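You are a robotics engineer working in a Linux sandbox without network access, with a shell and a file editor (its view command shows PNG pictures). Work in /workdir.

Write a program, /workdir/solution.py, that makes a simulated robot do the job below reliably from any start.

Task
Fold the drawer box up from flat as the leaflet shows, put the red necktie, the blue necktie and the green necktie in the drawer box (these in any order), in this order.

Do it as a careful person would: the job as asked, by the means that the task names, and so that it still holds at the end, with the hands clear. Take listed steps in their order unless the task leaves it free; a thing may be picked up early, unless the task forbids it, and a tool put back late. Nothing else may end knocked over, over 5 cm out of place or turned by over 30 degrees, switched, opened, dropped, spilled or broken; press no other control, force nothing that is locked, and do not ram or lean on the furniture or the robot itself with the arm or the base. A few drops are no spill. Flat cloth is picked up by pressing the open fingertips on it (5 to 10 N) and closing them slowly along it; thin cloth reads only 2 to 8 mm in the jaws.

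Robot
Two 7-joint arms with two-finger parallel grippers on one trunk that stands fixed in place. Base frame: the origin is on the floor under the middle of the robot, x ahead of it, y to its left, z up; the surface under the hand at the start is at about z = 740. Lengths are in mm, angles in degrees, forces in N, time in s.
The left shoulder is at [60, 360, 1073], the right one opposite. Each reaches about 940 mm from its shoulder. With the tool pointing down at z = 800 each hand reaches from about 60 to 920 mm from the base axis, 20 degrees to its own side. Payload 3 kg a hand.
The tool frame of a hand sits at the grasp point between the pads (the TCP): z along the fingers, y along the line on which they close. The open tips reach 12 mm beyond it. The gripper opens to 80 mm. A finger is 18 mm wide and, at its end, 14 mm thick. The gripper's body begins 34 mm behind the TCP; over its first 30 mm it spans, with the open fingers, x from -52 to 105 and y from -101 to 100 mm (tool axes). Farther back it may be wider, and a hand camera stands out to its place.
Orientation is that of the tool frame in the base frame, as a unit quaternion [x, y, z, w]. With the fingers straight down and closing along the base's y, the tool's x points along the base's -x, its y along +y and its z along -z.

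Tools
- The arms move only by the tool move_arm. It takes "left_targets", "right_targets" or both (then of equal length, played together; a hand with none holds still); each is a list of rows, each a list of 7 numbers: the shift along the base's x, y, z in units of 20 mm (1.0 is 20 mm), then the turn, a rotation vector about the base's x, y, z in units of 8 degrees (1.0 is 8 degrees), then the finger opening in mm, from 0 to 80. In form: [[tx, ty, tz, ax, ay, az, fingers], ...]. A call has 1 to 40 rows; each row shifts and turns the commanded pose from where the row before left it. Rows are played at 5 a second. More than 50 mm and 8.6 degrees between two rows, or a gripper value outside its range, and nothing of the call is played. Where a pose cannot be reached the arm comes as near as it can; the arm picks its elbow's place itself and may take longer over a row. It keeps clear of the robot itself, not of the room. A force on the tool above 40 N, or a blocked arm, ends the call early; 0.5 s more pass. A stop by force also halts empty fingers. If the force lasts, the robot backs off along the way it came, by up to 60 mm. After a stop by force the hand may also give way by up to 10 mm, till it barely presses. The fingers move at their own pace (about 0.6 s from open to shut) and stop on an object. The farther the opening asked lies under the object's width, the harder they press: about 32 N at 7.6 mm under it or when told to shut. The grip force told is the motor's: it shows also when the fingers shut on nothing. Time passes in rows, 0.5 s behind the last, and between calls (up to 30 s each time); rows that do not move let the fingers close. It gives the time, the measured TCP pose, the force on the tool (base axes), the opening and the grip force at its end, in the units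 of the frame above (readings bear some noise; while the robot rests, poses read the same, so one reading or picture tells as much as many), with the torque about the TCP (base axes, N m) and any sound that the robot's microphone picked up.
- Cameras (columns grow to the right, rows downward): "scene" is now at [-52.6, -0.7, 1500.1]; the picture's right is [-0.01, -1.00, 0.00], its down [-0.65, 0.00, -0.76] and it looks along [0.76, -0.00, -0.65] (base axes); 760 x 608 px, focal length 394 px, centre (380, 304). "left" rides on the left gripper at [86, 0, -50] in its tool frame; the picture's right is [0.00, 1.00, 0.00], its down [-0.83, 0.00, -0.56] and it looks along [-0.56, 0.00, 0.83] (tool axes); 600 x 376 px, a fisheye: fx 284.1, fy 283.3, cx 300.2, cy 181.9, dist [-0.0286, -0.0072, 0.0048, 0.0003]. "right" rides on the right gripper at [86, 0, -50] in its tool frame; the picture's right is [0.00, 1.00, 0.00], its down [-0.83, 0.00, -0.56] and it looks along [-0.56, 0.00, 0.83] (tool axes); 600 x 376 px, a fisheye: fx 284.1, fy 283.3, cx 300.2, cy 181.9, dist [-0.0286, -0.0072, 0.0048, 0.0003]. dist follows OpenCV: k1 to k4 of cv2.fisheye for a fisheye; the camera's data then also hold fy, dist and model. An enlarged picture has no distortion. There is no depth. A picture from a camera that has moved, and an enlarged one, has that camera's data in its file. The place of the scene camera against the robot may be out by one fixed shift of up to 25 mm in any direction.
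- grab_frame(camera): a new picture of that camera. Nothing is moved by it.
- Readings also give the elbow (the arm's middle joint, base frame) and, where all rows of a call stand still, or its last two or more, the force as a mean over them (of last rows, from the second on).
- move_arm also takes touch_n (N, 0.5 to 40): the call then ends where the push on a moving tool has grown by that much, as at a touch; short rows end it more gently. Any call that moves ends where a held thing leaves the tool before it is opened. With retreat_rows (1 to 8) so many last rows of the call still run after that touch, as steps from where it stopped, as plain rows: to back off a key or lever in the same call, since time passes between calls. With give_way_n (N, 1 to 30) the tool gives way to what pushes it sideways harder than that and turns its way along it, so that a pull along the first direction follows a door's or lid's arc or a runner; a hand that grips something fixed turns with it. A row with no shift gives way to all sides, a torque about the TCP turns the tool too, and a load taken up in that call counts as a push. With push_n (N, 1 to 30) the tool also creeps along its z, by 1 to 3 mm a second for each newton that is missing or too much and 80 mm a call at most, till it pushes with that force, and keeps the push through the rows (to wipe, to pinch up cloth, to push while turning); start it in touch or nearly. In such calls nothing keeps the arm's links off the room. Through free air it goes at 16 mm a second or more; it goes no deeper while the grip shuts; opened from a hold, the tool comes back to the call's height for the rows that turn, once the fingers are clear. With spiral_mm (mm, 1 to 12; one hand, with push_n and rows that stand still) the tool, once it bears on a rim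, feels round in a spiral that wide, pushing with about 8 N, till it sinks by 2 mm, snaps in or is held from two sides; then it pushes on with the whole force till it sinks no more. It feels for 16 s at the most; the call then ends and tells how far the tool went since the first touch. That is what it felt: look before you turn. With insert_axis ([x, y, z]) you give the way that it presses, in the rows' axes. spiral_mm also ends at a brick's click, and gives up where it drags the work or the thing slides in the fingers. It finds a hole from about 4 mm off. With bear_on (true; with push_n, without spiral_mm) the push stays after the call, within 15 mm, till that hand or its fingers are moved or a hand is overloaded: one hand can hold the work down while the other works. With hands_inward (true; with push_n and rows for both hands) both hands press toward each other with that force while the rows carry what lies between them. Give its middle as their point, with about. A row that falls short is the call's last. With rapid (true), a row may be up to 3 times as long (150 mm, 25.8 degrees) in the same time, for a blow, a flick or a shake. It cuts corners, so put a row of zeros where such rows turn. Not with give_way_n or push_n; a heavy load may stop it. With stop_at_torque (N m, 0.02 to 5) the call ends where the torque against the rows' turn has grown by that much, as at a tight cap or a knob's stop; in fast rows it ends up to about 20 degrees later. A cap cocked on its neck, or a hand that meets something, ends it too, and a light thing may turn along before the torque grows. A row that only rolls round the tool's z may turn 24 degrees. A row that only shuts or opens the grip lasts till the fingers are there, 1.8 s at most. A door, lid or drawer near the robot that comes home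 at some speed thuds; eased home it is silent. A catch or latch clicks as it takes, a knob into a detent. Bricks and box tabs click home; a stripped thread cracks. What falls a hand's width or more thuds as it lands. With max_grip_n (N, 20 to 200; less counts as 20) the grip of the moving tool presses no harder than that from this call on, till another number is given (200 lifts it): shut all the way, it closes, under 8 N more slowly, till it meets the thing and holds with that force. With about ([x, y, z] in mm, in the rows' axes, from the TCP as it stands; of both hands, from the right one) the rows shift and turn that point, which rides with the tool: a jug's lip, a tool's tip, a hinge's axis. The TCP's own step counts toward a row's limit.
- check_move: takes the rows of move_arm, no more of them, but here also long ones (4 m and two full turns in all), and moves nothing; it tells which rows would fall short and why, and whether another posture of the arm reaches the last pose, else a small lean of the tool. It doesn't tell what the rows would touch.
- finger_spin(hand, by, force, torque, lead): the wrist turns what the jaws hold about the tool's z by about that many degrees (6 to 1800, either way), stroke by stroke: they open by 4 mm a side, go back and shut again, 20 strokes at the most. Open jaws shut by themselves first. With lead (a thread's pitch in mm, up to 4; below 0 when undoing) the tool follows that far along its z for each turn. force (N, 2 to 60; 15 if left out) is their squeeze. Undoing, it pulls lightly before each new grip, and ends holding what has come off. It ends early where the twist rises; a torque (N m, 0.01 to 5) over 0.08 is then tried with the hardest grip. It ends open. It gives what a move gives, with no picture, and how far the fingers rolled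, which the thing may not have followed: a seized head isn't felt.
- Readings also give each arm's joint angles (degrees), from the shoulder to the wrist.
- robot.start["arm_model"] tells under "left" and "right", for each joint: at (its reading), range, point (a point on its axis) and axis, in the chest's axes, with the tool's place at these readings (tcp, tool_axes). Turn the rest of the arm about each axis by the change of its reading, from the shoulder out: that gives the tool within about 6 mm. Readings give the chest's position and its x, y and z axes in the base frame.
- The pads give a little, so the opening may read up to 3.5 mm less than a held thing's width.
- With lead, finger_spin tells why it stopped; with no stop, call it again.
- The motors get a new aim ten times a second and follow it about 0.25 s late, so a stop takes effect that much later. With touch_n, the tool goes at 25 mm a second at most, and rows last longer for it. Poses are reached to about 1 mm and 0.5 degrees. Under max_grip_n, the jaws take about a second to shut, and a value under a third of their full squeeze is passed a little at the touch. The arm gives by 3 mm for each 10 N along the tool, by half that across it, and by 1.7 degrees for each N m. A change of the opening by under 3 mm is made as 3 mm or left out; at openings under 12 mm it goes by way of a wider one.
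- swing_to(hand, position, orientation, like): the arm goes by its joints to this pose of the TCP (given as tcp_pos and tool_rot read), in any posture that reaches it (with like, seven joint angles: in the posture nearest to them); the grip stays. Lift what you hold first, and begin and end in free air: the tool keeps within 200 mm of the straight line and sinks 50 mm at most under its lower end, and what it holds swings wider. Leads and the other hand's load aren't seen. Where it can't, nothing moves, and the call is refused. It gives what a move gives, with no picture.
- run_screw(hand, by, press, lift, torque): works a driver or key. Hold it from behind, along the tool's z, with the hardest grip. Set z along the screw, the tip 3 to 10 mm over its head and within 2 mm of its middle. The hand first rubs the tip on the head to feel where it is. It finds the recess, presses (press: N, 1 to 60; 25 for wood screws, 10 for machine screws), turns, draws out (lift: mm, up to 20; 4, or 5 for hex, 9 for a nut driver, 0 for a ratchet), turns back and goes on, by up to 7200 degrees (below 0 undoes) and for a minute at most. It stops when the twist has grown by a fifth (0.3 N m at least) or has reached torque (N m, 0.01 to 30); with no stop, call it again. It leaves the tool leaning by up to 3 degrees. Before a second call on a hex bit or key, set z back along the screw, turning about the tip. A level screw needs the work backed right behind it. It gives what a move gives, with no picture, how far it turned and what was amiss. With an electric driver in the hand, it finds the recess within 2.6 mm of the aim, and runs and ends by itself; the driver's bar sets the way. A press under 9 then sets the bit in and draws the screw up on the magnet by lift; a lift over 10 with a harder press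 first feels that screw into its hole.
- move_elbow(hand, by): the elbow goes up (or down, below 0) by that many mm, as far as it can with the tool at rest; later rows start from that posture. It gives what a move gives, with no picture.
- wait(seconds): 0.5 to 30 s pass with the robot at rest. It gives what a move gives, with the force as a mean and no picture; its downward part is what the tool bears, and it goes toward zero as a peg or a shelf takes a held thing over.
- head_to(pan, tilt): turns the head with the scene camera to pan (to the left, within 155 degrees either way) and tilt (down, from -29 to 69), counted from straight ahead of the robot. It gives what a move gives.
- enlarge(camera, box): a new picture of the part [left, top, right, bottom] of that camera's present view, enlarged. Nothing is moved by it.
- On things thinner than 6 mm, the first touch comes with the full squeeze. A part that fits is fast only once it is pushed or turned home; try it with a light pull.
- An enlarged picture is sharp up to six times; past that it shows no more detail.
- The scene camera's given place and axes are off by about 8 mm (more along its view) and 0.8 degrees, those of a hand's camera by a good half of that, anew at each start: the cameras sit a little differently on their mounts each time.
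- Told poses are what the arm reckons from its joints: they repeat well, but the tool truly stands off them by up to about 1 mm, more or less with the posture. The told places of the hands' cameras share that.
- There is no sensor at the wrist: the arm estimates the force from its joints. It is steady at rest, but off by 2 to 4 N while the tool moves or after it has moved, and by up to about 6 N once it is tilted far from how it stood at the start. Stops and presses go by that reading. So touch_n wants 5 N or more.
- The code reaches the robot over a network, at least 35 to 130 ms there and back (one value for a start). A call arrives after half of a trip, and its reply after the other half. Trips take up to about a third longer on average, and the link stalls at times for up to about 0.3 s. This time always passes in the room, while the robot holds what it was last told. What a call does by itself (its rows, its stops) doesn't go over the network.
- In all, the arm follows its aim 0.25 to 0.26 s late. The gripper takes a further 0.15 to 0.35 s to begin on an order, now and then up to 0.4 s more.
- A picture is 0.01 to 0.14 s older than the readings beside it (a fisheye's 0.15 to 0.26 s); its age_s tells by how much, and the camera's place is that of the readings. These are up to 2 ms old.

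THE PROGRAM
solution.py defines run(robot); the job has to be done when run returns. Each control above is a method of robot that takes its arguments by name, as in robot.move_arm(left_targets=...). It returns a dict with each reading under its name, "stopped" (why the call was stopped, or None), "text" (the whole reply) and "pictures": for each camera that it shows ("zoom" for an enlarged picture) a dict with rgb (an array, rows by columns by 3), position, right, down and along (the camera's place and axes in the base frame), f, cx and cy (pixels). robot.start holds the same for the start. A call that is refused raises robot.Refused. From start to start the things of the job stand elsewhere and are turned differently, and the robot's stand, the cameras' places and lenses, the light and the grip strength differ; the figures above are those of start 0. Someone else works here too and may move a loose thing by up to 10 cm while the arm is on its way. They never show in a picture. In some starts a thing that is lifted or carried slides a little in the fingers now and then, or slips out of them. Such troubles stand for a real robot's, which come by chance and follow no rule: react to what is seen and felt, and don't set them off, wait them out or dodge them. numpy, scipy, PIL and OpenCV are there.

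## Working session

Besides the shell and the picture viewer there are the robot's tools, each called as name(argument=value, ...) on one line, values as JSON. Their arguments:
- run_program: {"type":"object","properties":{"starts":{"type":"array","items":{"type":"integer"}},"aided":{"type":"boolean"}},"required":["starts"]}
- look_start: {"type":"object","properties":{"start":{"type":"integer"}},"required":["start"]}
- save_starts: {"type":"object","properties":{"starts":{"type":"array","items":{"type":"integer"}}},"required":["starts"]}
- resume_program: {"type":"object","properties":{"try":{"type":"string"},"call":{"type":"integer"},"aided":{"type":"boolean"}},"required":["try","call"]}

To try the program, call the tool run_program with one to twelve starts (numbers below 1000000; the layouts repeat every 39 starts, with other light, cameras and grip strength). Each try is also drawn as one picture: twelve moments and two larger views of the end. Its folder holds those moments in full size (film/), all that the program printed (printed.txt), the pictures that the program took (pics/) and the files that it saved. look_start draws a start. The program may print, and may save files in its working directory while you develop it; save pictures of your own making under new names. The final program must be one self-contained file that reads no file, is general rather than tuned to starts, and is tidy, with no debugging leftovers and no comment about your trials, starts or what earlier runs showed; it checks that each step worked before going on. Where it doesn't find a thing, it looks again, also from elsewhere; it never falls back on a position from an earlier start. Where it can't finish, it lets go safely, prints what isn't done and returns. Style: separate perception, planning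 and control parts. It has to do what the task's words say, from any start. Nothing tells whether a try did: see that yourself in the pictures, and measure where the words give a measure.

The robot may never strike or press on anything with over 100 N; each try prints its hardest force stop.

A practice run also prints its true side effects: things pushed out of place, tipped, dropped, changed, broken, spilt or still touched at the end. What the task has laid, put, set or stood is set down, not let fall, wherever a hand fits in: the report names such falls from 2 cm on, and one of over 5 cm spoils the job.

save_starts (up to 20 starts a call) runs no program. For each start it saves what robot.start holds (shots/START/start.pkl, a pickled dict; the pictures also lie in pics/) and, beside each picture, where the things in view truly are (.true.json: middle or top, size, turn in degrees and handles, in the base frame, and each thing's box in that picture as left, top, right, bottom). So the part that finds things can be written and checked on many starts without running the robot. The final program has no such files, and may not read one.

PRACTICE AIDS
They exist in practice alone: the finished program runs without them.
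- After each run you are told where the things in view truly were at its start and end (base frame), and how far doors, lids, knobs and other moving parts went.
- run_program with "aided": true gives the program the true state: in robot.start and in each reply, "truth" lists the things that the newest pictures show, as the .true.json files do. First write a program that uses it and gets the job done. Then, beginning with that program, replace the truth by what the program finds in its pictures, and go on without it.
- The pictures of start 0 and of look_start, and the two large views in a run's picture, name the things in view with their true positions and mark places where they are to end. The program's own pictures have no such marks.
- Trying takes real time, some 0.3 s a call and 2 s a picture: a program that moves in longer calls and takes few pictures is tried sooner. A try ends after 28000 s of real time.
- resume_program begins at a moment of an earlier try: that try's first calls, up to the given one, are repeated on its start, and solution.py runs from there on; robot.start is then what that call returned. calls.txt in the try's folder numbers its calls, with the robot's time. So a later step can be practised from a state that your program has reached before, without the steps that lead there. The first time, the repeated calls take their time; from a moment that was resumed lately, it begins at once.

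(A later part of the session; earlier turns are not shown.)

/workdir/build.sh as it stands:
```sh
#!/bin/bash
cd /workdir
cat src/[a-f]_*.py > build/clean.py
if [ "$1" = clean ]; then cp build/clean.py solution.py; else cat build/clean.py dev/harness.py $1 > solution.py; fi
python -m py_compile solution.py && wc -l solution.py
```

```bash
cd /workdir && cat src/c_table.py src/d_plan.py
```

```text
def find_table_edge(box, views):
    """The x of the table's near edge: the step from dark floor to bright top, seen from above."""
    grid = level_grid((200, box.frame.x + 60), (box.frame.y - 250, box.frame.y + 250), 2)
    steps = np.zeros(len(grid))
    for view in views:
        if view.position[0] > box.frame.x - 100:
            level = cv2.GaussianBlur(np.log(view.sample(view.rgb, grid)[..., 0].astype('f4') + 20), (0, 0), 1.5)
            card = cv2.dilate(view.sample(draw_box(box, view), grid), np.ones((11, 11)))
            clear = cv2.erode((view.covers(view.project(grid)) & (card == 0)).astype('u1'), np.ones((7, 7)))
            steps += (np.clip(np.gradient(level, axis=0), -0.1, 0.1) * clear).sum(1)
    return grid[np.argmax(steps), 0, 0]


class TableMap:
    """How far each place is from anything but bare table and the box."""

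    STEP = 4

    def __init__(self, view, box, edge):
        self.edge = edge
        self.grid = level_grid((100, 1300), (-700, 1200), self.STEP)
        level = cv2.GaussianBlur(np.log(view.sample(view.rgb, self.grid).astype('f4') + 20), (0, 0), 1)
        contrast = np.hypot(*np.gradient(level, axis=(0, 1))).max(-1)
        card = cv2.dilate(view.sample(draw_box(box, view), self.grid), np.ones((7, 7)))
        marks = (contrast > 0.05) & (card == 0) & (self.grid[..., 0] > edge + 16)
        _, labels, stats, _ = cv2.connectedComponentsWithStats(marks.astype('u1'))
        taken = marks & (stats[labels, cv2.CC_STAT_AREA] > 40) | (self.grid[..., 0] < STAND_FRONT)
        self.room = cv2.distanceTransform((~taken).astype('u1'), cv2.DIST_L2, 5) * self.STEP

    def clearance(self, points):
        cells = (np.reshape(points, (-1, 3)) - self.grid[0, 0])[:, :2] / self.STEP
        return map_coordinates(self.room, cells.T, order=1).min()


# log(red / green) and log(blue / green) of what lies on the table.
CHROMA = {'red': (0.6, 0.02), 'blue': (-0.08, 0.26), 'green': (-0.24, -0.22),
          'wood': (0.2, -0.24), 'grey': (0.01, 0.02), 'card': (-0.56, -0.05), 'print': (-0.28, -0.03),
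          'yellow': (0.25, -0.7)}


def colour_score(view, colour):
    """How far each pixel is more like this colour than like any other, with the light's cast taken out."""
    level = np.log(cv2.GaussianBlur(view.rgb.astype('f4'), (0, 0), 1) + 12)
    chroma = level[..., [0, 2]] - level[..., 1:2]
    cast = chroma - CHROMA['wood']
    wood = (np.linalg.norm(cast, axis=-1) < 0.2) & (level[..., 0] > np.log(90))
    if wood.mean() > 0.05:
        chroma = chroma - np.median(cast[wood], axis=0)
    distances = {name: np.linalg.norm(chroma - value, axis=-1) for name, value in CHROMA.items()}
    own = distances.pop(colour)
    return np.clip((np.min(list(distances.values()), axis=0) - own) / 0.12 + 0.5, 0, 1).astype('f4')


def find_tie(view, colour, x_range, y_range):
    """The middle of the rolled tie of this colour within the ranges, or None."""
    step, half, height = 2, 45, TABLE + BOARD_HEIGHT / 2 + TIE_HEIGHT / 2
    grid = level_grid(x_range, y_range, step, height)
    score = view.sample(colour_score(view, colour), grid) * view.covers(view.project(grid))
    score = cv2.morphologyEx(score.astype('f4'), cv2.MORPH_CLOSE, np.ones((3, 3)))
    response = cv2.GaussianBlur(score, (0, 0), TIE_RADIUS / 2 / step)
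    turns = np.arange(0, 360, 15)
    rims = np.vstack([np.c_[TIE_RADIUS * cos(turns), TIE_RADIUS * sin(turns), np.full(len(turns), z)]
                      for z in (-TIE_HEIGHT / 2, TIE_HEIGHT / 2)])
    for _ in range(3):
        middle = grid[np.unravel_index(response.argmax(), response.shape)]
        rays = middle + rims - view.position
        shadow = view.position + rays * (height - view.position[2]) / rays[:, 2:] - middle
        inside = np.zeros((2 * half + 1, 2 * half + 1), 'f4')
        cv2.fillConvexPoly(inside, cv2.convexHull(np.round((shadow[:, 1::-1] / step + half) * 16).astype('i4')),
                           1, shift=4)
        around = cv2.dilate(inside, np.ones((11, 11))) - inside
        response = cv2.filter2D(score, -1, inside / inside.sum() - around / around.sum(),
                                borderType=cv2.BORDER_CONSTANT)
    return grid[np.unravel_index(response.argmax(), response.shape)] if response.max() > 0.3 else None


class Eyes:
    """Takes the pictures. The head stays as it was when its camera was calibrated."""

    def __init__(self, robot):
        self.robot = robot
        self.mounts = {'scene': Mount(18, 25, 0.8), 'left': Mount(5, 15, 0.5), 'right': Mount(5, 15, 0.5)}
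        self.overview = None

    def grab(self, camera):
        view = View(self.robot.grab_frame(camera=camera)['pictures'][camera], self.mounts[camera])
        if camera == 'scene':
            self.overview = view
        return view

    def zoom(self, points, margin=40):
        pixels = self.overview.project(points)
        margin /= self.overview.pixel_size(np.mean(points, axis=0))
        size = self.overview.teal.shape[::-1]
        corners = np.clip([pixels.min(0) - margin, pixels.max(0) + margin], 0, size)
        reply = self.robot.enlarge(camera='scene', box=[int(value) for value in corners.flat])
        return View(reply['pictures']['zoom'], self.mounts['scene'])

    def calibrate(self, box, scene, hand_views):
        """Fit both cameras' mounts and the flat blank at once; views from all round cancel the hand's error."""
        head, hand = self.mounts['scene'], self.mounts['left']
        found, _ = fit_box(search_box(box, hand_views[1]), hand_views, mounts=[hand])
        head.error = head.error + np.r_[scene.told_axes @ (found.frame.centre - box.frame.centre), 0, 0, 0]
        found, _ = fit_box(found, hand_views + [scene], mounts=[hand, head])
        if min(Outline(found, view, 4).support(found) for view in hand_views + [scene]) < 0.55:
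            raise Failed('the views of the blank do not agree')
        return found

    def measure(self, box, view, unsure):
        walls = [('wall', side) for side in SIDES if box.folds['wall', side] > 30]
        loose = [key for key in HINGES if key[0] == 'outer' and 15 < box.folds[key] < 80]
        box, _ = fit_box(box, [view], walls + loose)
        for key in [*unsure, *walls]:
            angles = np.arange(0, 135, 2.0) if key in unsure else box.folds[key] + np.arange(-8, 9)
            box = best_folds(box, view, [{key: angle} for angle in angles])
        loose = [key for key in HINGES if key[0] == 'outer' and 15 < box.folds[key] < 80]
        return fit_box(box, [view], walls + loose, reaches=(7, 4, 3))

    def locate(self, box, unsure=()):
        """The box as it lies now, with the `unsure` hinges read from the picture."""
        found, support = self.measure(box, self.zoom(box.corners()), unsure)
        if support < 0.6:
            guess = search_box(box, self.grab('scene'))
            found, support = max((found, support), self.measure(guess, self.zoom(guess.corners()), unsure),
                                 key=lambda result: result[1])
        if support < 0.4:
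            raise Failed('the drawer box does not look as it should')
        return found


# ---------------------------------------------------------------- planning

SHOULDER = {'left': np.array([60.0, 360.0, 1073.0]), 'right': np.array([60.0, -360.0, 1073.0])}
WRIST = 207.0                       # from the TCP back to the wrist
NEAREST, FARTHEST = 305.0, 772.0    # the wrist's range from its shoulder, seen from above
TIP, FINGER_HALF, FINGER_THICK = 12.0, 9.0, 14.0
TRAVEL = TABLE + 135                # the hands pass over the box and the ties at this height


class Pose:
    """A TCP place, a yaw (not wrapped), a lean (a level vector, the way the wrist leans) and an opening.

    At yaw 0 the fingers close along y and the hand's camera is on the robot's side.
    """

    def __init__(self, place, yaw, lean=(0, 0, 0), gap=80):
        self.place, self.yaw = np.array(place, float), float(yaw)
        self.lean, self.gap = np.array(lean, float), float(gap)

    @property
    def rotation(self):
        return (Rotation.from_rotvec(np.cross(Z, self.lean), degrees=True)
                * Rotation.from_euler('z', self.yaw, degrees=True) * Rotation.from_quat([0, 1, 0, 0]))

    def but(self, **changes):
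        return Pose(**{**vars(self), **changes})

    def moved(self, shift):
        return self.but(place=self.place + shift)

    def at_height(self, z):
        return self.but(place=[*self.place[:2], z])

    def with_point(self, tool_point):
        """The pose that has this point of the tool where this one has its TCP."""
        return self.moved(-self.rotation.apply(tool_point))

    def toward(self, other, share):
        return Pose(self.place + (other.place - self.place) * share, self.yaw + (other.yaw - self.yaw) * share,
                    self.lean + (other.lean - self.lean) * share, other.gap)

    def turn_to(self, other):
        return np.hypot(other.yaw - self.yaw, np.linalg.norm(other.lean - self.lean))

    def wrist_range(self, hand):
        return np.linalg.norm((self.place - self.rotation.apply(Z) * WRIST - SHOULDER[hand])[:2])


REST = {'left': Pose([343, 643, 1000], 0), 'right': Pose([400, -450, 1000], 90)}


def level(yaw):
    return np.array([cos(yaw), sin(yaw), 0])


def least_lean(hand, pose, direction, most=14):
    """The least lean along the direction that brings the pose within reach."""
    return next((lean for lean in range(most)
                 if pose.but(lean=pose.lean + direction * lean).wrist_range(hand) <= FARTHEST), most)


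def survey_poses(frame):
    return [Pose(frame.at(0, 0, 305) - level(yaw) * offset, yaw)
            for yaw, offset in ((70, 130), (0, 110), (-90, 170), (-170, 50))]


def lack(value, wanted):
    return max(0.0, wanted - value)


def edge_spot(table, box, dragged):
    """Where the near long wall hangs over the table's edge, with a free way there if the blank is dragged."""
    def cost(spot):
        shares = (0.3, 0.5, 0.75, 1) if dragged else (1,)
        crowding = sum(lack(table.clearance(box.at(box.frame.toward(spot, share)).rim()), 12 + 12 * share)
                       for share in shares)
        return 6 * crowding + abs(spot.y - (box.frame.y if dragged else 150))
    return min((Frame(table.edge + WALL_V + 12, y, 0) for y in np.arange(100, 520, 8)), key=cost)


def overhangs(table, frame):
    return abs(frame.yaw) < 7 and -4 < frame.at(85, -WALL_V)[0] - table.edge < 26


def spots(table, inset):
    return [Frame(x, y, 0) for x in np.arange(table.edge + inset, table.edge + 220, 10)
            for y in np.arange(-100, 600, 10)]


def work_spot(table, box):
    """Where both hands can work on the left end of the box."""
    outline = box.frame.to_local(box.rim())

    def cost(spot):
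        reach = (lack(ear_pose(spot, -1, 78, 90).wrist_range('left'), NEAREST)
                 + lack(FARTHEST, Pose(spot.at(EAR_U, 0), 0).wrist_range('right')) / 4)
        crowding = (lack(table.clearance(spot.to_base(outline)), 22)
                    + lack(table.clearance([spot.at(u, 175) for u in (-175, -125, -75)]), 20))
        return 8 * (reach + crowding) + spot.distance(Frame(480, 200, 0))
    return min(spots(table, WALL_V + 18), key=cost)


def turning_spot(table, near):
    """Where the box can swing round with its flaps out."""
    def cost(spot):
        crowding = lack(table.clearance(spot.centre), np.hypot(FLAP_END, WALL_V) + 15)
        reach = lack(Pose(spot.at(0, -95), 0).wrist_range('left'), NEAREST)
        return 8 * (crowding + reach) + lack(spot.x - table.edge, 80) * 2 + spot.distance(near)
    return min(spots(table, 45), key=cost)


def loading_spot(table, box):
    """Where the right hand reaches into all of the folded box."""
    outline = box.frame.to_local(box.rim())

    def cost(spot):
        reach = lack(FARTHEST - 10, Pose(spot.at(*SLOTS[0]), 0).wrist_range('right'))
        return 12 * lack(table.clearance(spot.to_base(outline)), 25) + 4 * reach + spot.distance(box.frame)
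    return min([box.frame, *spots(table, WALL_V + 14)], key=cost)


def rear_push_pose(frame, back):
    """The open fingertips on the table, so far behind the flat blank's far edge."""
    return Pose(frame.at(0, WALL_V + WALL_H + back, -0.3), frame.yaw, -frame.v * 6).with_point([FINGER_HALF, 0, TIP])


def wall_sweep(frame):
    """The right hand's pose for each angle of the near wall; it comes in aslant where the left arm's foot is near."""
    def pose(angle, swivel):
        gap = 0 if swivel else 40
        radial, normal = -frame.v * cos(angle) + Z * sin(angle), frame.v * sin(angle) + Z * cos(angle)
        contact = frame.at(85, -WALL_V, CARD / 2) + radial * 52 - normal * CARD / 2
        corner = [FINGER_HALF, FINGER_THICK if swivel else 0, TIP]
        return Pose(contact, frame.yaw + 180 + swivel, -level(frame.yaw + swivel) * 45, gap).with_point(corner)
    swivel = next((s for s in (0, 20, 30) if pose(0, s).moved(-frame.v * 22).wrist_range('left') > 215), 40)
    return lambda angle: pose(angle, swivel)


def wall_grip(frame, u, angle, height=55):
    """Jaws across the near wall, which stands at this angle; the hand's camera is to the right."""
    rise = -frame.v * cos(angle) + Z * sin(angle)
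    return Pose(frame.at(u, -WALL_V, CARD / 2) + rise * height, frame.yaw + 90, -frame.v * (90 - angle), 0)


def carrying_way(box, stops):
    """The left hand's poses that slide the box by its near wall through the stops."""
    frames = [box.frame]
    for stop in stops:
        start = frames[-1]
        count = int(max(abs(stop.yaw - start.yaw) / 6, stop.distance(start) / 15)) + 1
        frames += [start.toward(stop, (k + 1) / count) for k in range(count)]
    angle = np.clip(90 - 0.4 * (90 - box.folds['wall', -1]), 84, 90)

    def way(u):
        return [wall_grip(frame, u, angle, 56).but(yaw=frame.yaw - 90) for frame in frames]

    def cost(u):
        return 10 * lack(min(pose.wrist_range('left') for pose in way(u)), NEAREST) + abs(u)
    return way(min(range(-90, 91, 30), key=cost))


def ear_pose(frame, side, wall_angle, angle, height=43, gap=0):
    """Jaws across a left ear that is folded by this angle."""
    rise = side * frame.v * cos(wall_angle) + Z * sin(wall_angle)
    inward = Z * cos(wall_angle) - side * frame.v * sin(wall_angle)
    root = frame.at(-EAR_U, side * WALL_V, CARD / 2)
    return Pose(root + rise * height + 48 * (inward * sin(angle) - frame.u * cos(angle)),
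                frame.yaw + side * (angle - 90), side * frame.v * (90 - wall_angle), gap)


def wedge_pose(frame, out, z, lean):
    """The left fingertips as a wedge, so far outside the left end's crease."""
    return Pose(frame.at(-END_U - out, -25, z), frame.yaw + 90, -frame.u * lean, 10).with_point([FINGER_HALF, 0, TIP])


def tongs_pose(frame, out, z, lean, gap, tool_point):
    """The left jaws astride the left end, with a point of the tool so far outside its crease."""
    return Pose(frame.at(-END_U - out, 0, z), frame.yaw, -frame.u * lean, gap).with_point(tool_point)


def rolling_way(frame):
    """The inner finger tips the end flap over its top creases, then the closing tongs roll it down inside."""
    def inner(out, z):
        return tongs_pose(frame, out, z, 45, 60, [0, -30 - FINGER_THICK, TIP])

    def outer(z, lean, gap):
        return tongs_pose(frame, 3.5, z, lean, gap, [0, gap / 2, TIP])
    approach = [inner(140, 150), inner(115, 90), inner(90, 82)]
    tip_over = ([inner(114 * cos(angle), 114 * sin(angle)) for angle in range(45, 91, 5)]
                + [inner(56 * cos(angle) - 3.5, 56 * sin(angle) + 66) for angle in range(100, 131, 10)]
                + [outer(50, 45, 60)])
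    roll = [outer(*stage) for stage in ((50, 38, 56), (50, 32, 52), (50, 26, 48), (50, 19, 44), (50, 12, 41),
                                        (48, 5, 38), (45, 0, 35), (40, 0, 31), (35, 0, 27), (30, 0, 23))
            for _ in range(2)]
    return approach, tip_over, roll


SLOTS = [(-58, 0), (7, 0), (72, 0)]


def in_box(frame, point):
    u, v, _ = frame.to_local(point)
    return abs(u) < EAR_U - 12 and abs(v) < WALL_V - 10


def free_slot(frame, ties):
    """The first place in the box that is clear of the ties."""
    places = [frame.at(u, v) for u, v in SLOTS + [(u, v) for v in (0, -20, 20) for u in range(-75, 76, 15)]]
    return max(places, key=lambda place: min([57] + [np.linalg.norm((place - tie)[:2]) for tie in ties]))


def tie_poses(frame, tie, slot, height):
    """The right hand's poses at a tie and at its slot. Both lean alike, so that the tie stays upright."""
    places = [np.array([*tie[:2], TABLE + height]), slot + Z * (height + CARD)]
    yaws = [heading(place - SHOULDER['right']) for place in places]
    yaws[1] = max(yaws[1], frame.yaw + 55)
    lean = max(least_lean('right', Pose(place, yaw), -level(yaw)) for place, yaw in zip(places, yaws))
    if lean == 0:
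        yaws = [frame.yaw + 90] * 2
    return [Pose(place, yaw, -level(yaw) * lean) for place, yaw in zip(places, yaws)]
```

```bash
cd /workdir && cat src/e_hand.py dev/harness.py
```

```text
# ---------------------------------------------------------------- control

class Blocked(Failed):
    """A move was stopped by force or fell short."""


class Hand:
    """One arm. `aim` follows the pose that the robot was last told to hold."""

    def __init__(self, robot, name):
        self.robot, self.name = robot, name
        self.other = None
        self.reading = robot.start
        self.aim = REST[name].but(gap=min(80, self.gap))
        self.take_measured()

    def read(self, key):
        return np.array(self.reading[f'{self.name}_{key}'], float)

    @property
    def gap(self):
        return float(self.read('finger_gap'))

    def measured(self):
        rotation = Rotation.from_quat(self.read('tool_rot'))
        back = -rotation.apply(Z)
        lean = level(heading(back)) * np.degrees(np.arccos(np.clip(back[2], -1, 1)))
        closing = (Rotation.from_rotvec(np.cross(Z, lean), degrees=True).inv() * rotation).apply(Y)
        yaw = self.aim.yaw + wrapped(heading(closing) - 90 - self.aim.yaw)
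        return Pose(self.read('tcp_pos'), yaw, lean, self.aim.gap)

    def take_measured(self):
        self.aim = self.measured()

    def note(self, reply):
        self.reading = self.other.reading = reply
        return reply

    def split(self, way, step):
        poses, last = [], self.aim
        for pose in way:
            count = int(np.ceil(max(1, np.linalg.norm(pose.place - last.place) / step, last.turn_to(pose) / 7.6)))
            poses += [last.toward(pose, (k + 1) / count) for k in range(count)]
            last = pose
        return poses

    def play(self, poses, **options):
        rows = [[float(value) for value in (*(pose.place - last.place) / 20,
                                            *(pose.rotation * last.rotation.inv()).as_rotvec(degrees=True) / 8,
                                            pose.gap)]
                for last, pose in zip([self.aim] + poses, poses)]
        reply = self.note(self.robot.move_arm(**{f'{self.name}_targets': rows}, **options))
        self.aim = poses[-1]
        return reply['stopped']

    def go(self, *way, step=40, holding=False, slack=12, **options):
        """Move through the poses in rows of at most `step`. Returns whether a touch ended the move."""
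        poses = self.split(way, step)
        while poses:
            stopped = self.play(poses[:40], **options)
            now = self.measured()
            if not stopped:
                poses = poses[40:]
                miss = now.place - self.aim.place
                if 'push_n' in options:
                    along = self.aim.rotation.apply(Z)
                    self.aim = self.aim.moved(along * (miss @ along))
                elif np.linalg.norm(miss) > slack or now.turn_to(self.aim) > 10:
                    raise Blocked(f'the {self.name} hand fell short')
                continue
            done = int(np.argmin([np.linalg.norm(pose.place - now.place) + pose.turn_to(now) for pose in poses[:40]]))
            self.aim = poses[done]
            self.take_measured()
            self.other.take_measured()
            if 'held thing' in stopped and not holding:
                poses = self.split(poses[done:], step)
            elif 'held thing' in stopped:
                raise Failed(f'the {self.name} hand lost its hold')
            elif 'touch_n' in options and 'limit' not in stopped:
                return True
            else:
                raise Blocked(stopped)
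        return False

    def shift(self, vector, **options):
        return self.go(self.aim.moved(vector), **options)

    def jaws(self, gap, rows=5, **options):
        self.go(*[self.aim.but(gap=gap)] * rows, **options)

    def grip(self, thinnest, thickest, what, force=200):
        self.jaws(0, 7, max_grip_n=force)
        if not thinnest < self.gap < thickest:
            raise Failed(f'the {self.name} hand has not got {what}')

    def press(self, force, **options):
        self.go(*[self.aim] * 5, push_n=6)
        self.go(*[self.aim] * 5, push_n=force, **options)

    def lift_off(self, height=35):
        """Rise from a press, which has left the robot's own aim lower than ours."""
        self.shift(Z * height, slack=25)
        self.aim = self.aim.but(place=self.measured().place)

    def rise(self, z=TRAVEL):
        if self.aim.place[2] < z - 1:
            self.go(self.aim.at_height(z))

    def hover(self, pose, above=0, z=TRAVEL):
        """Rise, cross over and come down to so far above the pose."""
        self.rise(z)
        self.go(pose.at_height(z), pose.moved(Z * above))

    def rest(self):
        pose = REST[self.name]
        if np.linalg.norm(self.aim.place - pose.place) > 5:
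            self.rise()
            self.go(pose, step=48, slack=60)
            if abs(self.read('joint angles')[2]) > 25:
                self.note(self.robot.move_elbow(hand=self.name, by=200))

    def let_go(self):
        """Open and back out along the fingers, whatever the hand was doing."""
        self.note(self.robot.wait(seconds=0.5))
        if self.measured().place[2] < TRAVEL - 10:
            self.jaws(min(80, self.gap + 14), slack=100)
            self.shift(-self.aim.rotation.apply(Z) * 45, step=15, slack=100)
            self.rise()



# ======== dev harness
import pickle,sys,time,traceback
np.set_printoptions(precision=1,suppress=True,linewidth=220)
VERBOSE=True
class Spy:
    def __init__(s,r): s.r=r; s.start=r.start; s.Refused=r.Refused; s.T={}; s.fresh=set(); s.ties=[]; s.n=0; s.t=0; s.upd(r.start); s.f=open('log.txt','w'); s.pic=None
    def upd(s,r):
        tr=r.get('truth') or []
        s.fresh={t['name'] for t in tr}
        for t in tr: s.T[t['name']]=t
        if tr: s.ties=[t['centre'] for t in tr if t['name']=='necktie']
    def state(s):
        b=s.T.get('drawer box')
        if not b: return ''
        return '%.0f,%.0f,%.0f y%.0f t%d '%(*b['centre'],wrapped(b['yaw']+90),b['tilt'])+' '.join(''.join(w[0] for w in n.split()[2:])+'%.0f'%t['now']+('' if n in s.fresh else '?') for n,t in sorted(s.T.items()) if 'now' in t and 'drawer box' in n and abs(t['now'])>1.5)
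    def __getattr__(s,name):
        def call(**k):
            r=getattr(s.r,name)(**k); s.n+=1; s.upd(r); s.t=r.get('time_s',s.t)
            if r.get('pictures'): s.pic=list(r['pictures'].values())[0]
            fr=sys._getframe(1); tags=[]
            while fr and len(tags)<6:
                if fr.f_code.co_name not in('play','go','call','act','persist','<lambda>','note','<listcomp>'): tags.append(f'{fr.f_code.co_name}:{fr.f_lineno}')
                if isinstance(fr.f_locals.get('self'),Job): break
                fr=fr.f_back
            line=f"#{s.n} [{s.t:.0f}] {'<'.join(tags)}"
            h='left' if 'left_targets' in k else 'right' if 'right_targets' in k else k.get('hand')
            if h:
                o='left' if h=='right' else 'right'; g=lambda x:np.array(r[f'{h}_{x}'])
                line+=f" {h[0]} {g('tcp_pos')} F{g('ft_force')} g{g('finger_gap')} q3={g('joint angles')[2]:.0f} oF{np.linalg.norm(r[o+'_ft_force']):.0f}"
            line+=' | '+s.state()+' '+(r.get('stopped') or '')[:90]+' '+(r.get('heard') or '')
            if name=='move_arm': line+=' '.join(str(r[x])[:140] for x in r if 'out of reach' in x)
            print(line,file=s.f,flush=True)
            return r
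        return call
def short(b): return '%.1f,%.1f y%.1f '%(b.frame.x,b.frame.y,b.frame.yaw)+' '.join(k[0][0]+''.join('-+'[x>0] for x in k[1:])+'%.0f'%a for k,a in b.folds.items() if abs(a)>1.5)
SPY=None; LOOKS=[]
_measure=Eyes.measure
def measure(self,box,view,unsure):
    t0=time.process_time(); b,sup=_measure(self,box,view,unsure); t=SPY.T.get('drawer box')
    e='' if not t else 'err %.1f,%.1f,%.1f'%(b.frame.x-t['centre'][0],b.frame.y-t['centre'][1],wrapped(b.frame.yaw-t['yaw']-90,180))
    line=f"LOOK{len(LOOKS)} #{SPY.n} [{SPY.t:.0f}] {short(b)} sup{sup:.2f} {e} | {SPY.state()}"
    print(line,file=SPY.f,flush=True)
    LOOKS.append(dict(pic={k:v for k,v in SPY.pic.items()},error=view.mount.error.copy(),guess=(box.frame.x,box.frame.y,box.frame.yaw,dict(box.folds)),unsure=list(unsure),truth=SPY.state(),n=SPY.n))
    save()
    return b,sup
Eyes.measure=measure
JOB=None; SNAP={}
def save():
    pickle.dump(dict(looks=LOOKS,snap=SNAP),open('looks.pkl','wb'))
_locate=Eyes.locate
def locate(self,box,unsure=()):
    b=_locate(self,box,unsure)
    SNAP[SPY.n]=(b.frame.x,b.frame.y,b.frame.yaw,dict(b.folds)); 
    if 'setup' not in SNAP: SNAP['setup']=dict(errors={k:m.error for k,m in self.mounts.items()},edge=JOB.table.edge)
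    save(); return b
Eyes.locate=locate
_init=Job.__init__
def init(self,robot):
    global JOB; JOB=self; _init(self,robot)
Job.__init__=init
_tm=TableMap.__init__
def tm(self,view,box,edge):
    _tm(self,view,box,edge); print('TABLE edge',edge,short(box),'|',SPY.state(),{k:m.error for k,m in JOB.eyes.mounts.items()},file=SPY.f,flush=True)
    im=view.sample(view.rgb,self.grid).copy(); im[self.room==0]=(255,0,0); cv2.imwrite(f'map{SPY.n}.png',im[::-1,::-1,::-1])
TableMap.__init__=tm
_ft=find_tie
def find_tie(view,colour,*a):
    p=_ft(view,colour,*a)
    e=None if p is None or not SPY.ties else min((p-np.array(t) for t in SPY.ties),key=np.linalg.norm)
    print('TIE',colour,'hand' if view.dist is not None else 'scene',p,'err',e,file=SPY.f,flush=True); return p
for _n in ('edge_spot','work_spot','turning_spot','loading_spot'):
    def wrap(fn,n):
        def w(*a,**k):
            f=fn(*a,**k); print('PLAN',n,round(f.x),round(f.y),'room',round(float(a[0].clearance(f.centre))),file=SPY.f,flush=True); return f
        return w
    globals()[_n]=wrap(globals()[_n],_n)
_run=run
def run(robot):
    global SPY
    SPY=Spy(robot); _run(SPY)
    print('END',SPY.n,SPY.t,SPY.state(),SPY.ties)
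    robot.head_to(pan=140,tilt=0)
```

```bash
cd /workdir && cat src/f_job.py
```

```text
class Job:
    """The steps of the work. Each one looks, acts, looks again and is repeated if it had no effect."""

    def __init__(self, robot):
        self.robot, self.eyes = robot, Eyes(robot)
        self.left, self.right = Hand(robot, 'left'), Hand(robot, 'right')
        self.left.other, self.right.other = self.right, self.left
        self.box = self.table = None

    def rest(self):
        self.right.rest()
        self.left.rest()

    def let_go(self):
        for hand in (self.left, self.right):
            try:
                hand.let_go()
            except Blocked as trouble:
                print(f'while letting go: {trouble}')

    def look(self, *unsure):
        self.rest()
        self.box = self.eyes.locate(self.box, unsure)

    def persist(self, act, done, what, unsure=(), tries=4):
        """Act until the pictures show that it is done."""
        for _ in range(tries):
            if done():
                return
            try:
                act()
            except Failed as trouble:
                print(f'{what}: {trouble}')
                self.let_go()
            self.look(*unsure)
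        if not done():
            raise Failed(f'could not {what}')

    def survey(self):
        self.rest()
        for pan, tilt in ((5, 50), (15, 46), (-5, 55)):
            self.robot.head_to(pan=pan, tilt=tilt)
            try:
                box = search_box(Box(Frame(600, 250, 0)), self.eyes.grab('scene'))
                scene = self.eyes.zoom(box.corners())
                box, _ = fit_box(box, [scene])
                views = []
                for pose in survey_poses(box.frame):
                    self.left.go(pose, pose, pose, step=48, slack=80)
                    views.append(self.eyes.grab('left'))
                self.rest()
                self.box = self.eyes.calibrate(box, scene, views)
            except Failed as trouble:
                print(f'find the blank: {trouble}')
                self.rest()
                continue
            self.table = TableMap(self.eyes.overview, self.box, find_table_edge(self.box, views))
            return
        raise Failed('could not find the blank')

    def slide_blank(self):
        """Drag the flat blank near the table's edge, then push it there from behind, which squares it."""
        left, frame = self.left, self.box.frame
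        goal = edge_spot(self.table, self.box, dragged=True)
        room_behind = self.table.clearance([frame.at(u, WALL_V + WALL_H + 40) for u in (-50, 0, 50)]) > 20
        if room_behind and abs(frame.yaw) < 12 and abs(goal.y - frame.y) < 25 and frame.x > goal.x + 5:
            start = rear_push_pose(frame, 10)
            left.hover(start, 4)
            left.go(start, step=2)
            left.go(rear_push_pose(Frame(goal.x, frame.y, 0), 0), step=10)
            left.shift(X * 8 + Z * 30)
            return
        goal = frame.toward(Frame(goal.x + 25, goal.y, 0), 1.15)
        u = np.clip(frame.yaw * 4, -150, 150)
        start, stop = (Pose(place.at(u, 0, CARD + TIP - 4.5), place.yaw) for place in (frame, goal))
        left.hover(start, 8)
        left.go(start, step=3)
        self.box = self.box.at(frame.toward(goal, 0.75))
        left.go(stop, step=6)
        left.shift(Z * 30)

    def fold_near_wall(self):
        left, right, frame = self.left, self.right, self.box.frame
        hold = Pose(frame.at(-70, 10, CARD + 1.3), frame.yaw, frame.v * 8).with_point([0, 0, TIP])
        left.hover(hold, 3)
        left.press(20, bear_on=True)
        sweep = wall_sweep(frame)
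        outside = sweep(0).moved(-frame.v * 22)
        right.go(outside.moved(frame.u * 120 + Z * 200), outside.moved(Z * 60), outside.moved(-Z * 16))
        right.go(sweep(0).moved(-Z * 16), step=10)
        self.box = self.box.folded({('wall', -1): 78})
        right.go(*[sweep(angle) for angle in (*range(0, 50, 5), *range(50, 139, 4))], step=8)
        self.robot.wait(seconds=9)
        right.go(*[sweep(angle) for angle in range(130, 60, -8)], step=8)
        right.go(right.aim.moved(Z * 60 - frame.v * 15), right.aim.moved(frame.u * 200 + Z * 150))
        left.lift_off()

    def carry(self, *stops):
        left = self.left
        way = carrying_way(self.box, stops)
        left.hover(way[0].but(gap=40))
        left.grip(1, 6, 'the wall', force=25)
        held, start = way[0], self.box.frame
        try:
            left.go(*way[1:], holding=True)
        finally:
            turn = left.aim.yaw - held.yaw
            x, y, _ = left.aim.place + Rotation.from_euler('z', turn, degrees=True).apply(start.centre - held.place)
            self.box = self.box.at(Frame(x, y, start.yaw + turn))
        left.jaws(40)

    def move_box(self, goal, done=None):
        def there():
            return self.box.frame.distance(goal) < 10 and abs(self.box.frame.yaw - goal.yaw) < 4
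        self.persist(lambda: self.carry(goal), done or there, 'move the box')

    def turn_box(self, goal):
        """Give the box half a turn where it has room, and leave it at the goal."""
        spot = turning_spot(self.table, goal)

        def turn():
            self.carry(Frame(spot.x, spot.y, self.box.frame.yaw), Frame(spot.x, spot.y, 180),
                       Frame(goal.x, goal.y, 180))

        def turned():
            return abs(self.box.frame.yaw - 180) < 4 and self.box.frame.distance(goal) < 10
        self.persist(turn, turned, 'turn the box')
        self.box = self.box.renamed()

    def raise_near_wall(self, place):
        """`place` brings the wall over the table's edge, where the right hand can get under it."""
        def act():
            self.persist(place, lambda: overhangs(self.table, self.box.frame), 'reach the edge', tries=8)
            self.fold_near_wall()
        self.persist(act, lambda: self.box.folds['wall', -1] > 68, 'fold a long wall up', [('wall', -1)])

    def fold_long_walls(self):
        self.raise_near_wall(self.slide_blank)
        spot = edge_spot(self.table, self.box.at(Frame(self.box.frame.x, self.box.frame.y, 180)), dragged=False)
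        self.turn_box(spot)
        self.raise_near_wall(self.slide_blank)

    def fold_ear(self, side):
        left, frame, folds = self.left, self.box.frame, self.box.folds
        wall, start = np.clip(folds['wall', side], 72, 90), folds['ear', -1, side]
        left.rise()
        left.go(ear_pose(frame, side, wall, start, 130, 30), ear_pose(frame, side, wall, start, gap=30))
        left.grip(1, 6, 'the ear', force=20)
        self.box = self.box.folded({('ear', -1, side): 86})
        left.go(*[ear_pose(frame, side, wall, angle) for angle in np.linspace(start, 146, 28)[1:]])
        self.robot.wait(seconds=8)
        left.go(*[ear_pose(frame, side, wall, angle) for angle in np.linspace(146, 95, 10)[1:]])
        left.jaws(30)
        left.go(ear_pose(frame, side, wall, 95, 110, 30))

    def fold_left_ears(self):
        def open_sides():
            return [side for side in SIDES if self.box.folds['ear', -1, side] < 70]

        def act():
            frame = self.box.frame
            hold = Pose(frame.at(228, 0, CARD + 0.3), frame.yaw + 90, -frame.u * 12)
            self.right.hover(hold.with_point([-FINGER_HALF, 0, TIP]), 3, TRAVEL + 30)
            self.right.press(20, bear_on=True)
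            for side in open_sides():
                self.fold_ear(side)
            self.right.lift_off()
        self.persist(act, lambda: not open_sides(), 'fold the ears in', [('ear', -1, side) for side in SIDES])

    def fold_ears(self):
        spot = work_spot(self.table, self.box)
        self.move_box(spot)
        self.fold_left_ears()
        self.turn_box(spot)
        self.fold_left_ears()

    def hold_near_wall(self):
        frame = self.box.frame
        grip = wall_grip(frame, 90, np.clip(self.box.folds['wall', -1] + 1, 78, 90), 54)
        grip = grip.but(lean=grip.lean + frame.u * least_lean('right', grip, frame.u))
        self.right.hover(grip.but(gap=40))
        self.right.grip(1, 6, 'the wall')

    def raise_left_end(self):
        """Tip the box so that a wedge gets under the end flap, and stand the flap up."""
        left, right, frame = self.left, self.right, self.box.frame
        self.hold_near_wall()
        grip = right.aim
        right.go(grip.but(lean=grip.lean + frame.u * 5).moved(Z * 16 + frame.u * 4), step=3, holding=True)
        left.go(wedge_pose(frame, 160, 130, 50), wedge_pose(frame, 160, 18, 50))
        left.go(wedge_pose(frame, 112, 18, 50), wedge_pose(frame, 95, 35, 50), step=8)
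        right.go(grip, step=3)
        self.box = self.box.folded({('outer', -1): 50})
        left.go(*[wedge_pose(frame, 100 * cos(angle), 100 * sin(angle), np.interp(angle, [40, 105], [50, 20]))
                  for angle in range(25, 96, 5)])
        self.robot.wait(seconds=6)
        left.go(wedge_pose(frame, 60, 110, 20), wedge_pose(frame, 130, 150, 20), step=10)
        right.jaws(40)

    def draw_walls_in(self):
        """Press on the right ears and draw them together: the tabs only reach their slots between upright walls."""
        right, frame = self.right, self.box.frame
        lean = frame.u * least_lean('right', Pose(frame.at(EAR_U, 0), 0), frame.u)

        def pose(z, gap):
            return Pose(frame.at(EAR_U + 1, 0, z), frame.yaw + 90, lean, gap).with_point([0, 0, TIP])
        right.hover(pose(70, 80))
        right.go(pose(65, 80), step=2)
        right.go(*[pose(z, gap) for z, gap in ((63, 72), (61, 64), (59, 56), (57, 50)) for _ in range(5)])
        right.go(*[right.aim] * 5, push_n=16, bear_on=True)

    def roll_left_end(self):
        """Roll the end flap over the ears, pinch and rock it till its tabs click, and press it home."""
        left, right, frame = self.left, self.right, self.box.frame
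        last = self.box.folds['inner', 1] > 80
        if last:
            self.hold_near_wall()
        else:
            self.draw_walls_in()

        def pinch(lean, gap=0):
            return tongs_pose(frame, 2, 37, lean, gap, [0, left.gap / 2, 3])

        def insist(pose, rows):
            try:
                left.go(*[pose] * rows, step=3)
            except Blocked as trouble:
                print(f'seat the tabs: {trouble}')
            return 'click' in (left.reading.get('heard') or '')
        approach, tip_over, roll = rolling_way(frame)
        left.go(*approach)
        self.box = self.box.folded(CLOSED_END)
        left.go(*tip_over, step=8)
        left.go(*roll, step=3)
        left.go(pinch(-9, 23), step=3)
        insist(left.aim.but(gap=0).moved(-frame.u * 1.5), 6)
        for _ in range(6):
            if any([insist(pinch(lean), 3) for lean in (0, 7, 0, -9)]):
                break
        left.go(*[pinch(0, 24)] * 5)
        left.shift(-Z * 6, step=3)
        left.press(22)
        left.lift_off(60)
        if last:
            right.jaws(40)
        else:
            right.lift_off()

    def close_left_end(self):
        flap = [(name, -1) for name in ('outer', 'roll', 'inner')]

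        def closed():
            return all(abs(self.box.folds[key] - 90) < 15 for key in flap[:1])

        def act():
            self.persist(self.raise_left_end, lambda: self.box.folds['outer', -1] > 32, 'raise an end wall', flap[:1])
            self.roll_left_end()
        self.persist(act, closed, 'lock an end wall', flap[:1])

    def close_ends(self):
        spot = self.box.frame
        self.close_left_end()
        self.turn_box(Frame(spot.x, spot.y, 0))
        self.close_left_end()

    def find_ties(self):
        """Each tie's middle, from the head's camera or else from the right hand's, high over the table."""
        self.look()
        edge, frame = self.table.edge, self.box.frame
        ranges = (edge - 20, edge + 480), (-520, frame.y + 200)
        view = self.eyes.zoom([(x, y, TABLE + 30) for x in ranges[0] for y in ranges[1]], margin=0)
        ties = {colour: find_tie(view, colour, *ranges) for colour in TIES}
        for y in (-250, 0):
            missing = [colour for colour in TIES if ties[colour] is None]
            if missing:
                pose = Pose([edge + 100, y, TABLE + 300], 0)
                self.right.go(pose, pose, pose, slack=80)
                view = self.eyes.grab('right')
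                ties.update({colour: find_tie(view, colour, ranges[0], (-560, 800)) for colour in missing})
        return ties

    def calibrate_right_camera(self):
        frame, views = self.box.frame, []
        for yaw in (90, 20):
            pose = Pose(frame.at(60, 0, 190) - level(yaw) * 90, yaw)
            self.right.go(pose, pose, pose, slack=80)
            views.append(self.eyes.grab('right'))
        self.right.rest()
        mount = self.eyes.mounts['right']
        _, support = fit_box(self.box, views + [self.eyes.zoom(self.box.corners())], mounts=[mount])
        if support < 0.5:
            mount.error = np.zeros(6)

    def move_tie(self, colour, tie, slot, height):
        right, frame = self.right, self.box.frame
        for _ in range(4):
            pick, place = tie_poses(frame, tie, slot, height)
            right.go(*[pick.at_height(TRAVEL)] * 3)
            seen = find_tie(self.eyes.grab('right'), colour, *[(value - 130, value + 130) for value in tie[:2]])
            if seen is None:
                raise Failed('it is not under the hand')
            tie, moved = seen, np.linalg.norm((seen - tie)[:2])
            if moved < 15:
                break
        pick, place = tie_poses(frame, tie, slot, height)
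        right.go(pick.at_height(TRAVEL - 10), pick, step=15)
        right.grip(42, 60, 'the tie')
        clear = place.place[2] + WALL_H + 10
        right.go(pick.at_height(clear).but(gap=0), place.at_height(clear).but(gap=0), step=30, holding=True)
        right.go(place.moved(Z * 12).but(gap=0), step=15, holding=True)
        right.go(place.moved(-Z * (BOARD_HEIGHT + 4)).but(gap=0), step=2, holding=True, touch_n=6)
        right.jaws(right.gap + 12)
        right.rise()

    def load_ties(self):
        self.table = TableMap(self.eyes.grab('scene'), self.box, self.table.edge)
        self.move_box(loading_spot(self.table, self.box))
        self.calibrate_right_camera()
        tried = []
        for _ in range(12):
            ties = {colour: tie for colour, tie in self.find_ties().items() if tie is not None}
            inside = [colour for colour, tie in ties.items() if in_box(self.box.frame, tie)]
            waiting = [colour for colour in ties if colour not in inside and tried.count(colour) < 4]
            if not waiting:
                break
            colour = min(waiting, key=lambda colour: (tried.count(colour), -ties[colour][1]))
            slot = free_slot(self.box.frame, [ties[colour] for colour in inside])
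            try:
                self.move_tie(colour, ties[colour], slot, 38 if colour in tried else 50)
            except Failed as trouble:
                print(f'put the {colour} necktie in the box: {trouble}')
                self.let_go()
            tried.append(colour)
        if len(inside) < len(TIES):
            raise Failed('not seen in the box: ' + ', '.join(colour for colour in TIES if colour not in inside))


TIES = ('red', 'blue', 'green')
CLOSED_END = {**{(name, -1): 90 for name in ('outer', 'roll', 'inner')}, **{('ear', -1, side): 90 for side in SIDES},
              **{('wall', side): 88 for side in SIDES}}


def run(robot):
    job = Job(robot)
    steps = [('find the blank', job.survey), ('fold the long walls up', job.fold_long_walls),
             ('fold the four ears in', job.fold_ears), ('lock both end walls', job.close_ends),
             ('put the neckties in the box', job.load_ties)]
    try:
        while steps:
            steps[0][1]()
            steps.pop(0)
        job.rest()
    except (Failed, robot.Refused) as trouble:
        print(f'Stopped: {trouble}. Not done: ' + ', '.join(name for name, _ in steps))
        job.let_go()
```

```bash
cd /workdir && ./build.sh
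```

```text
1260 solution.py
```

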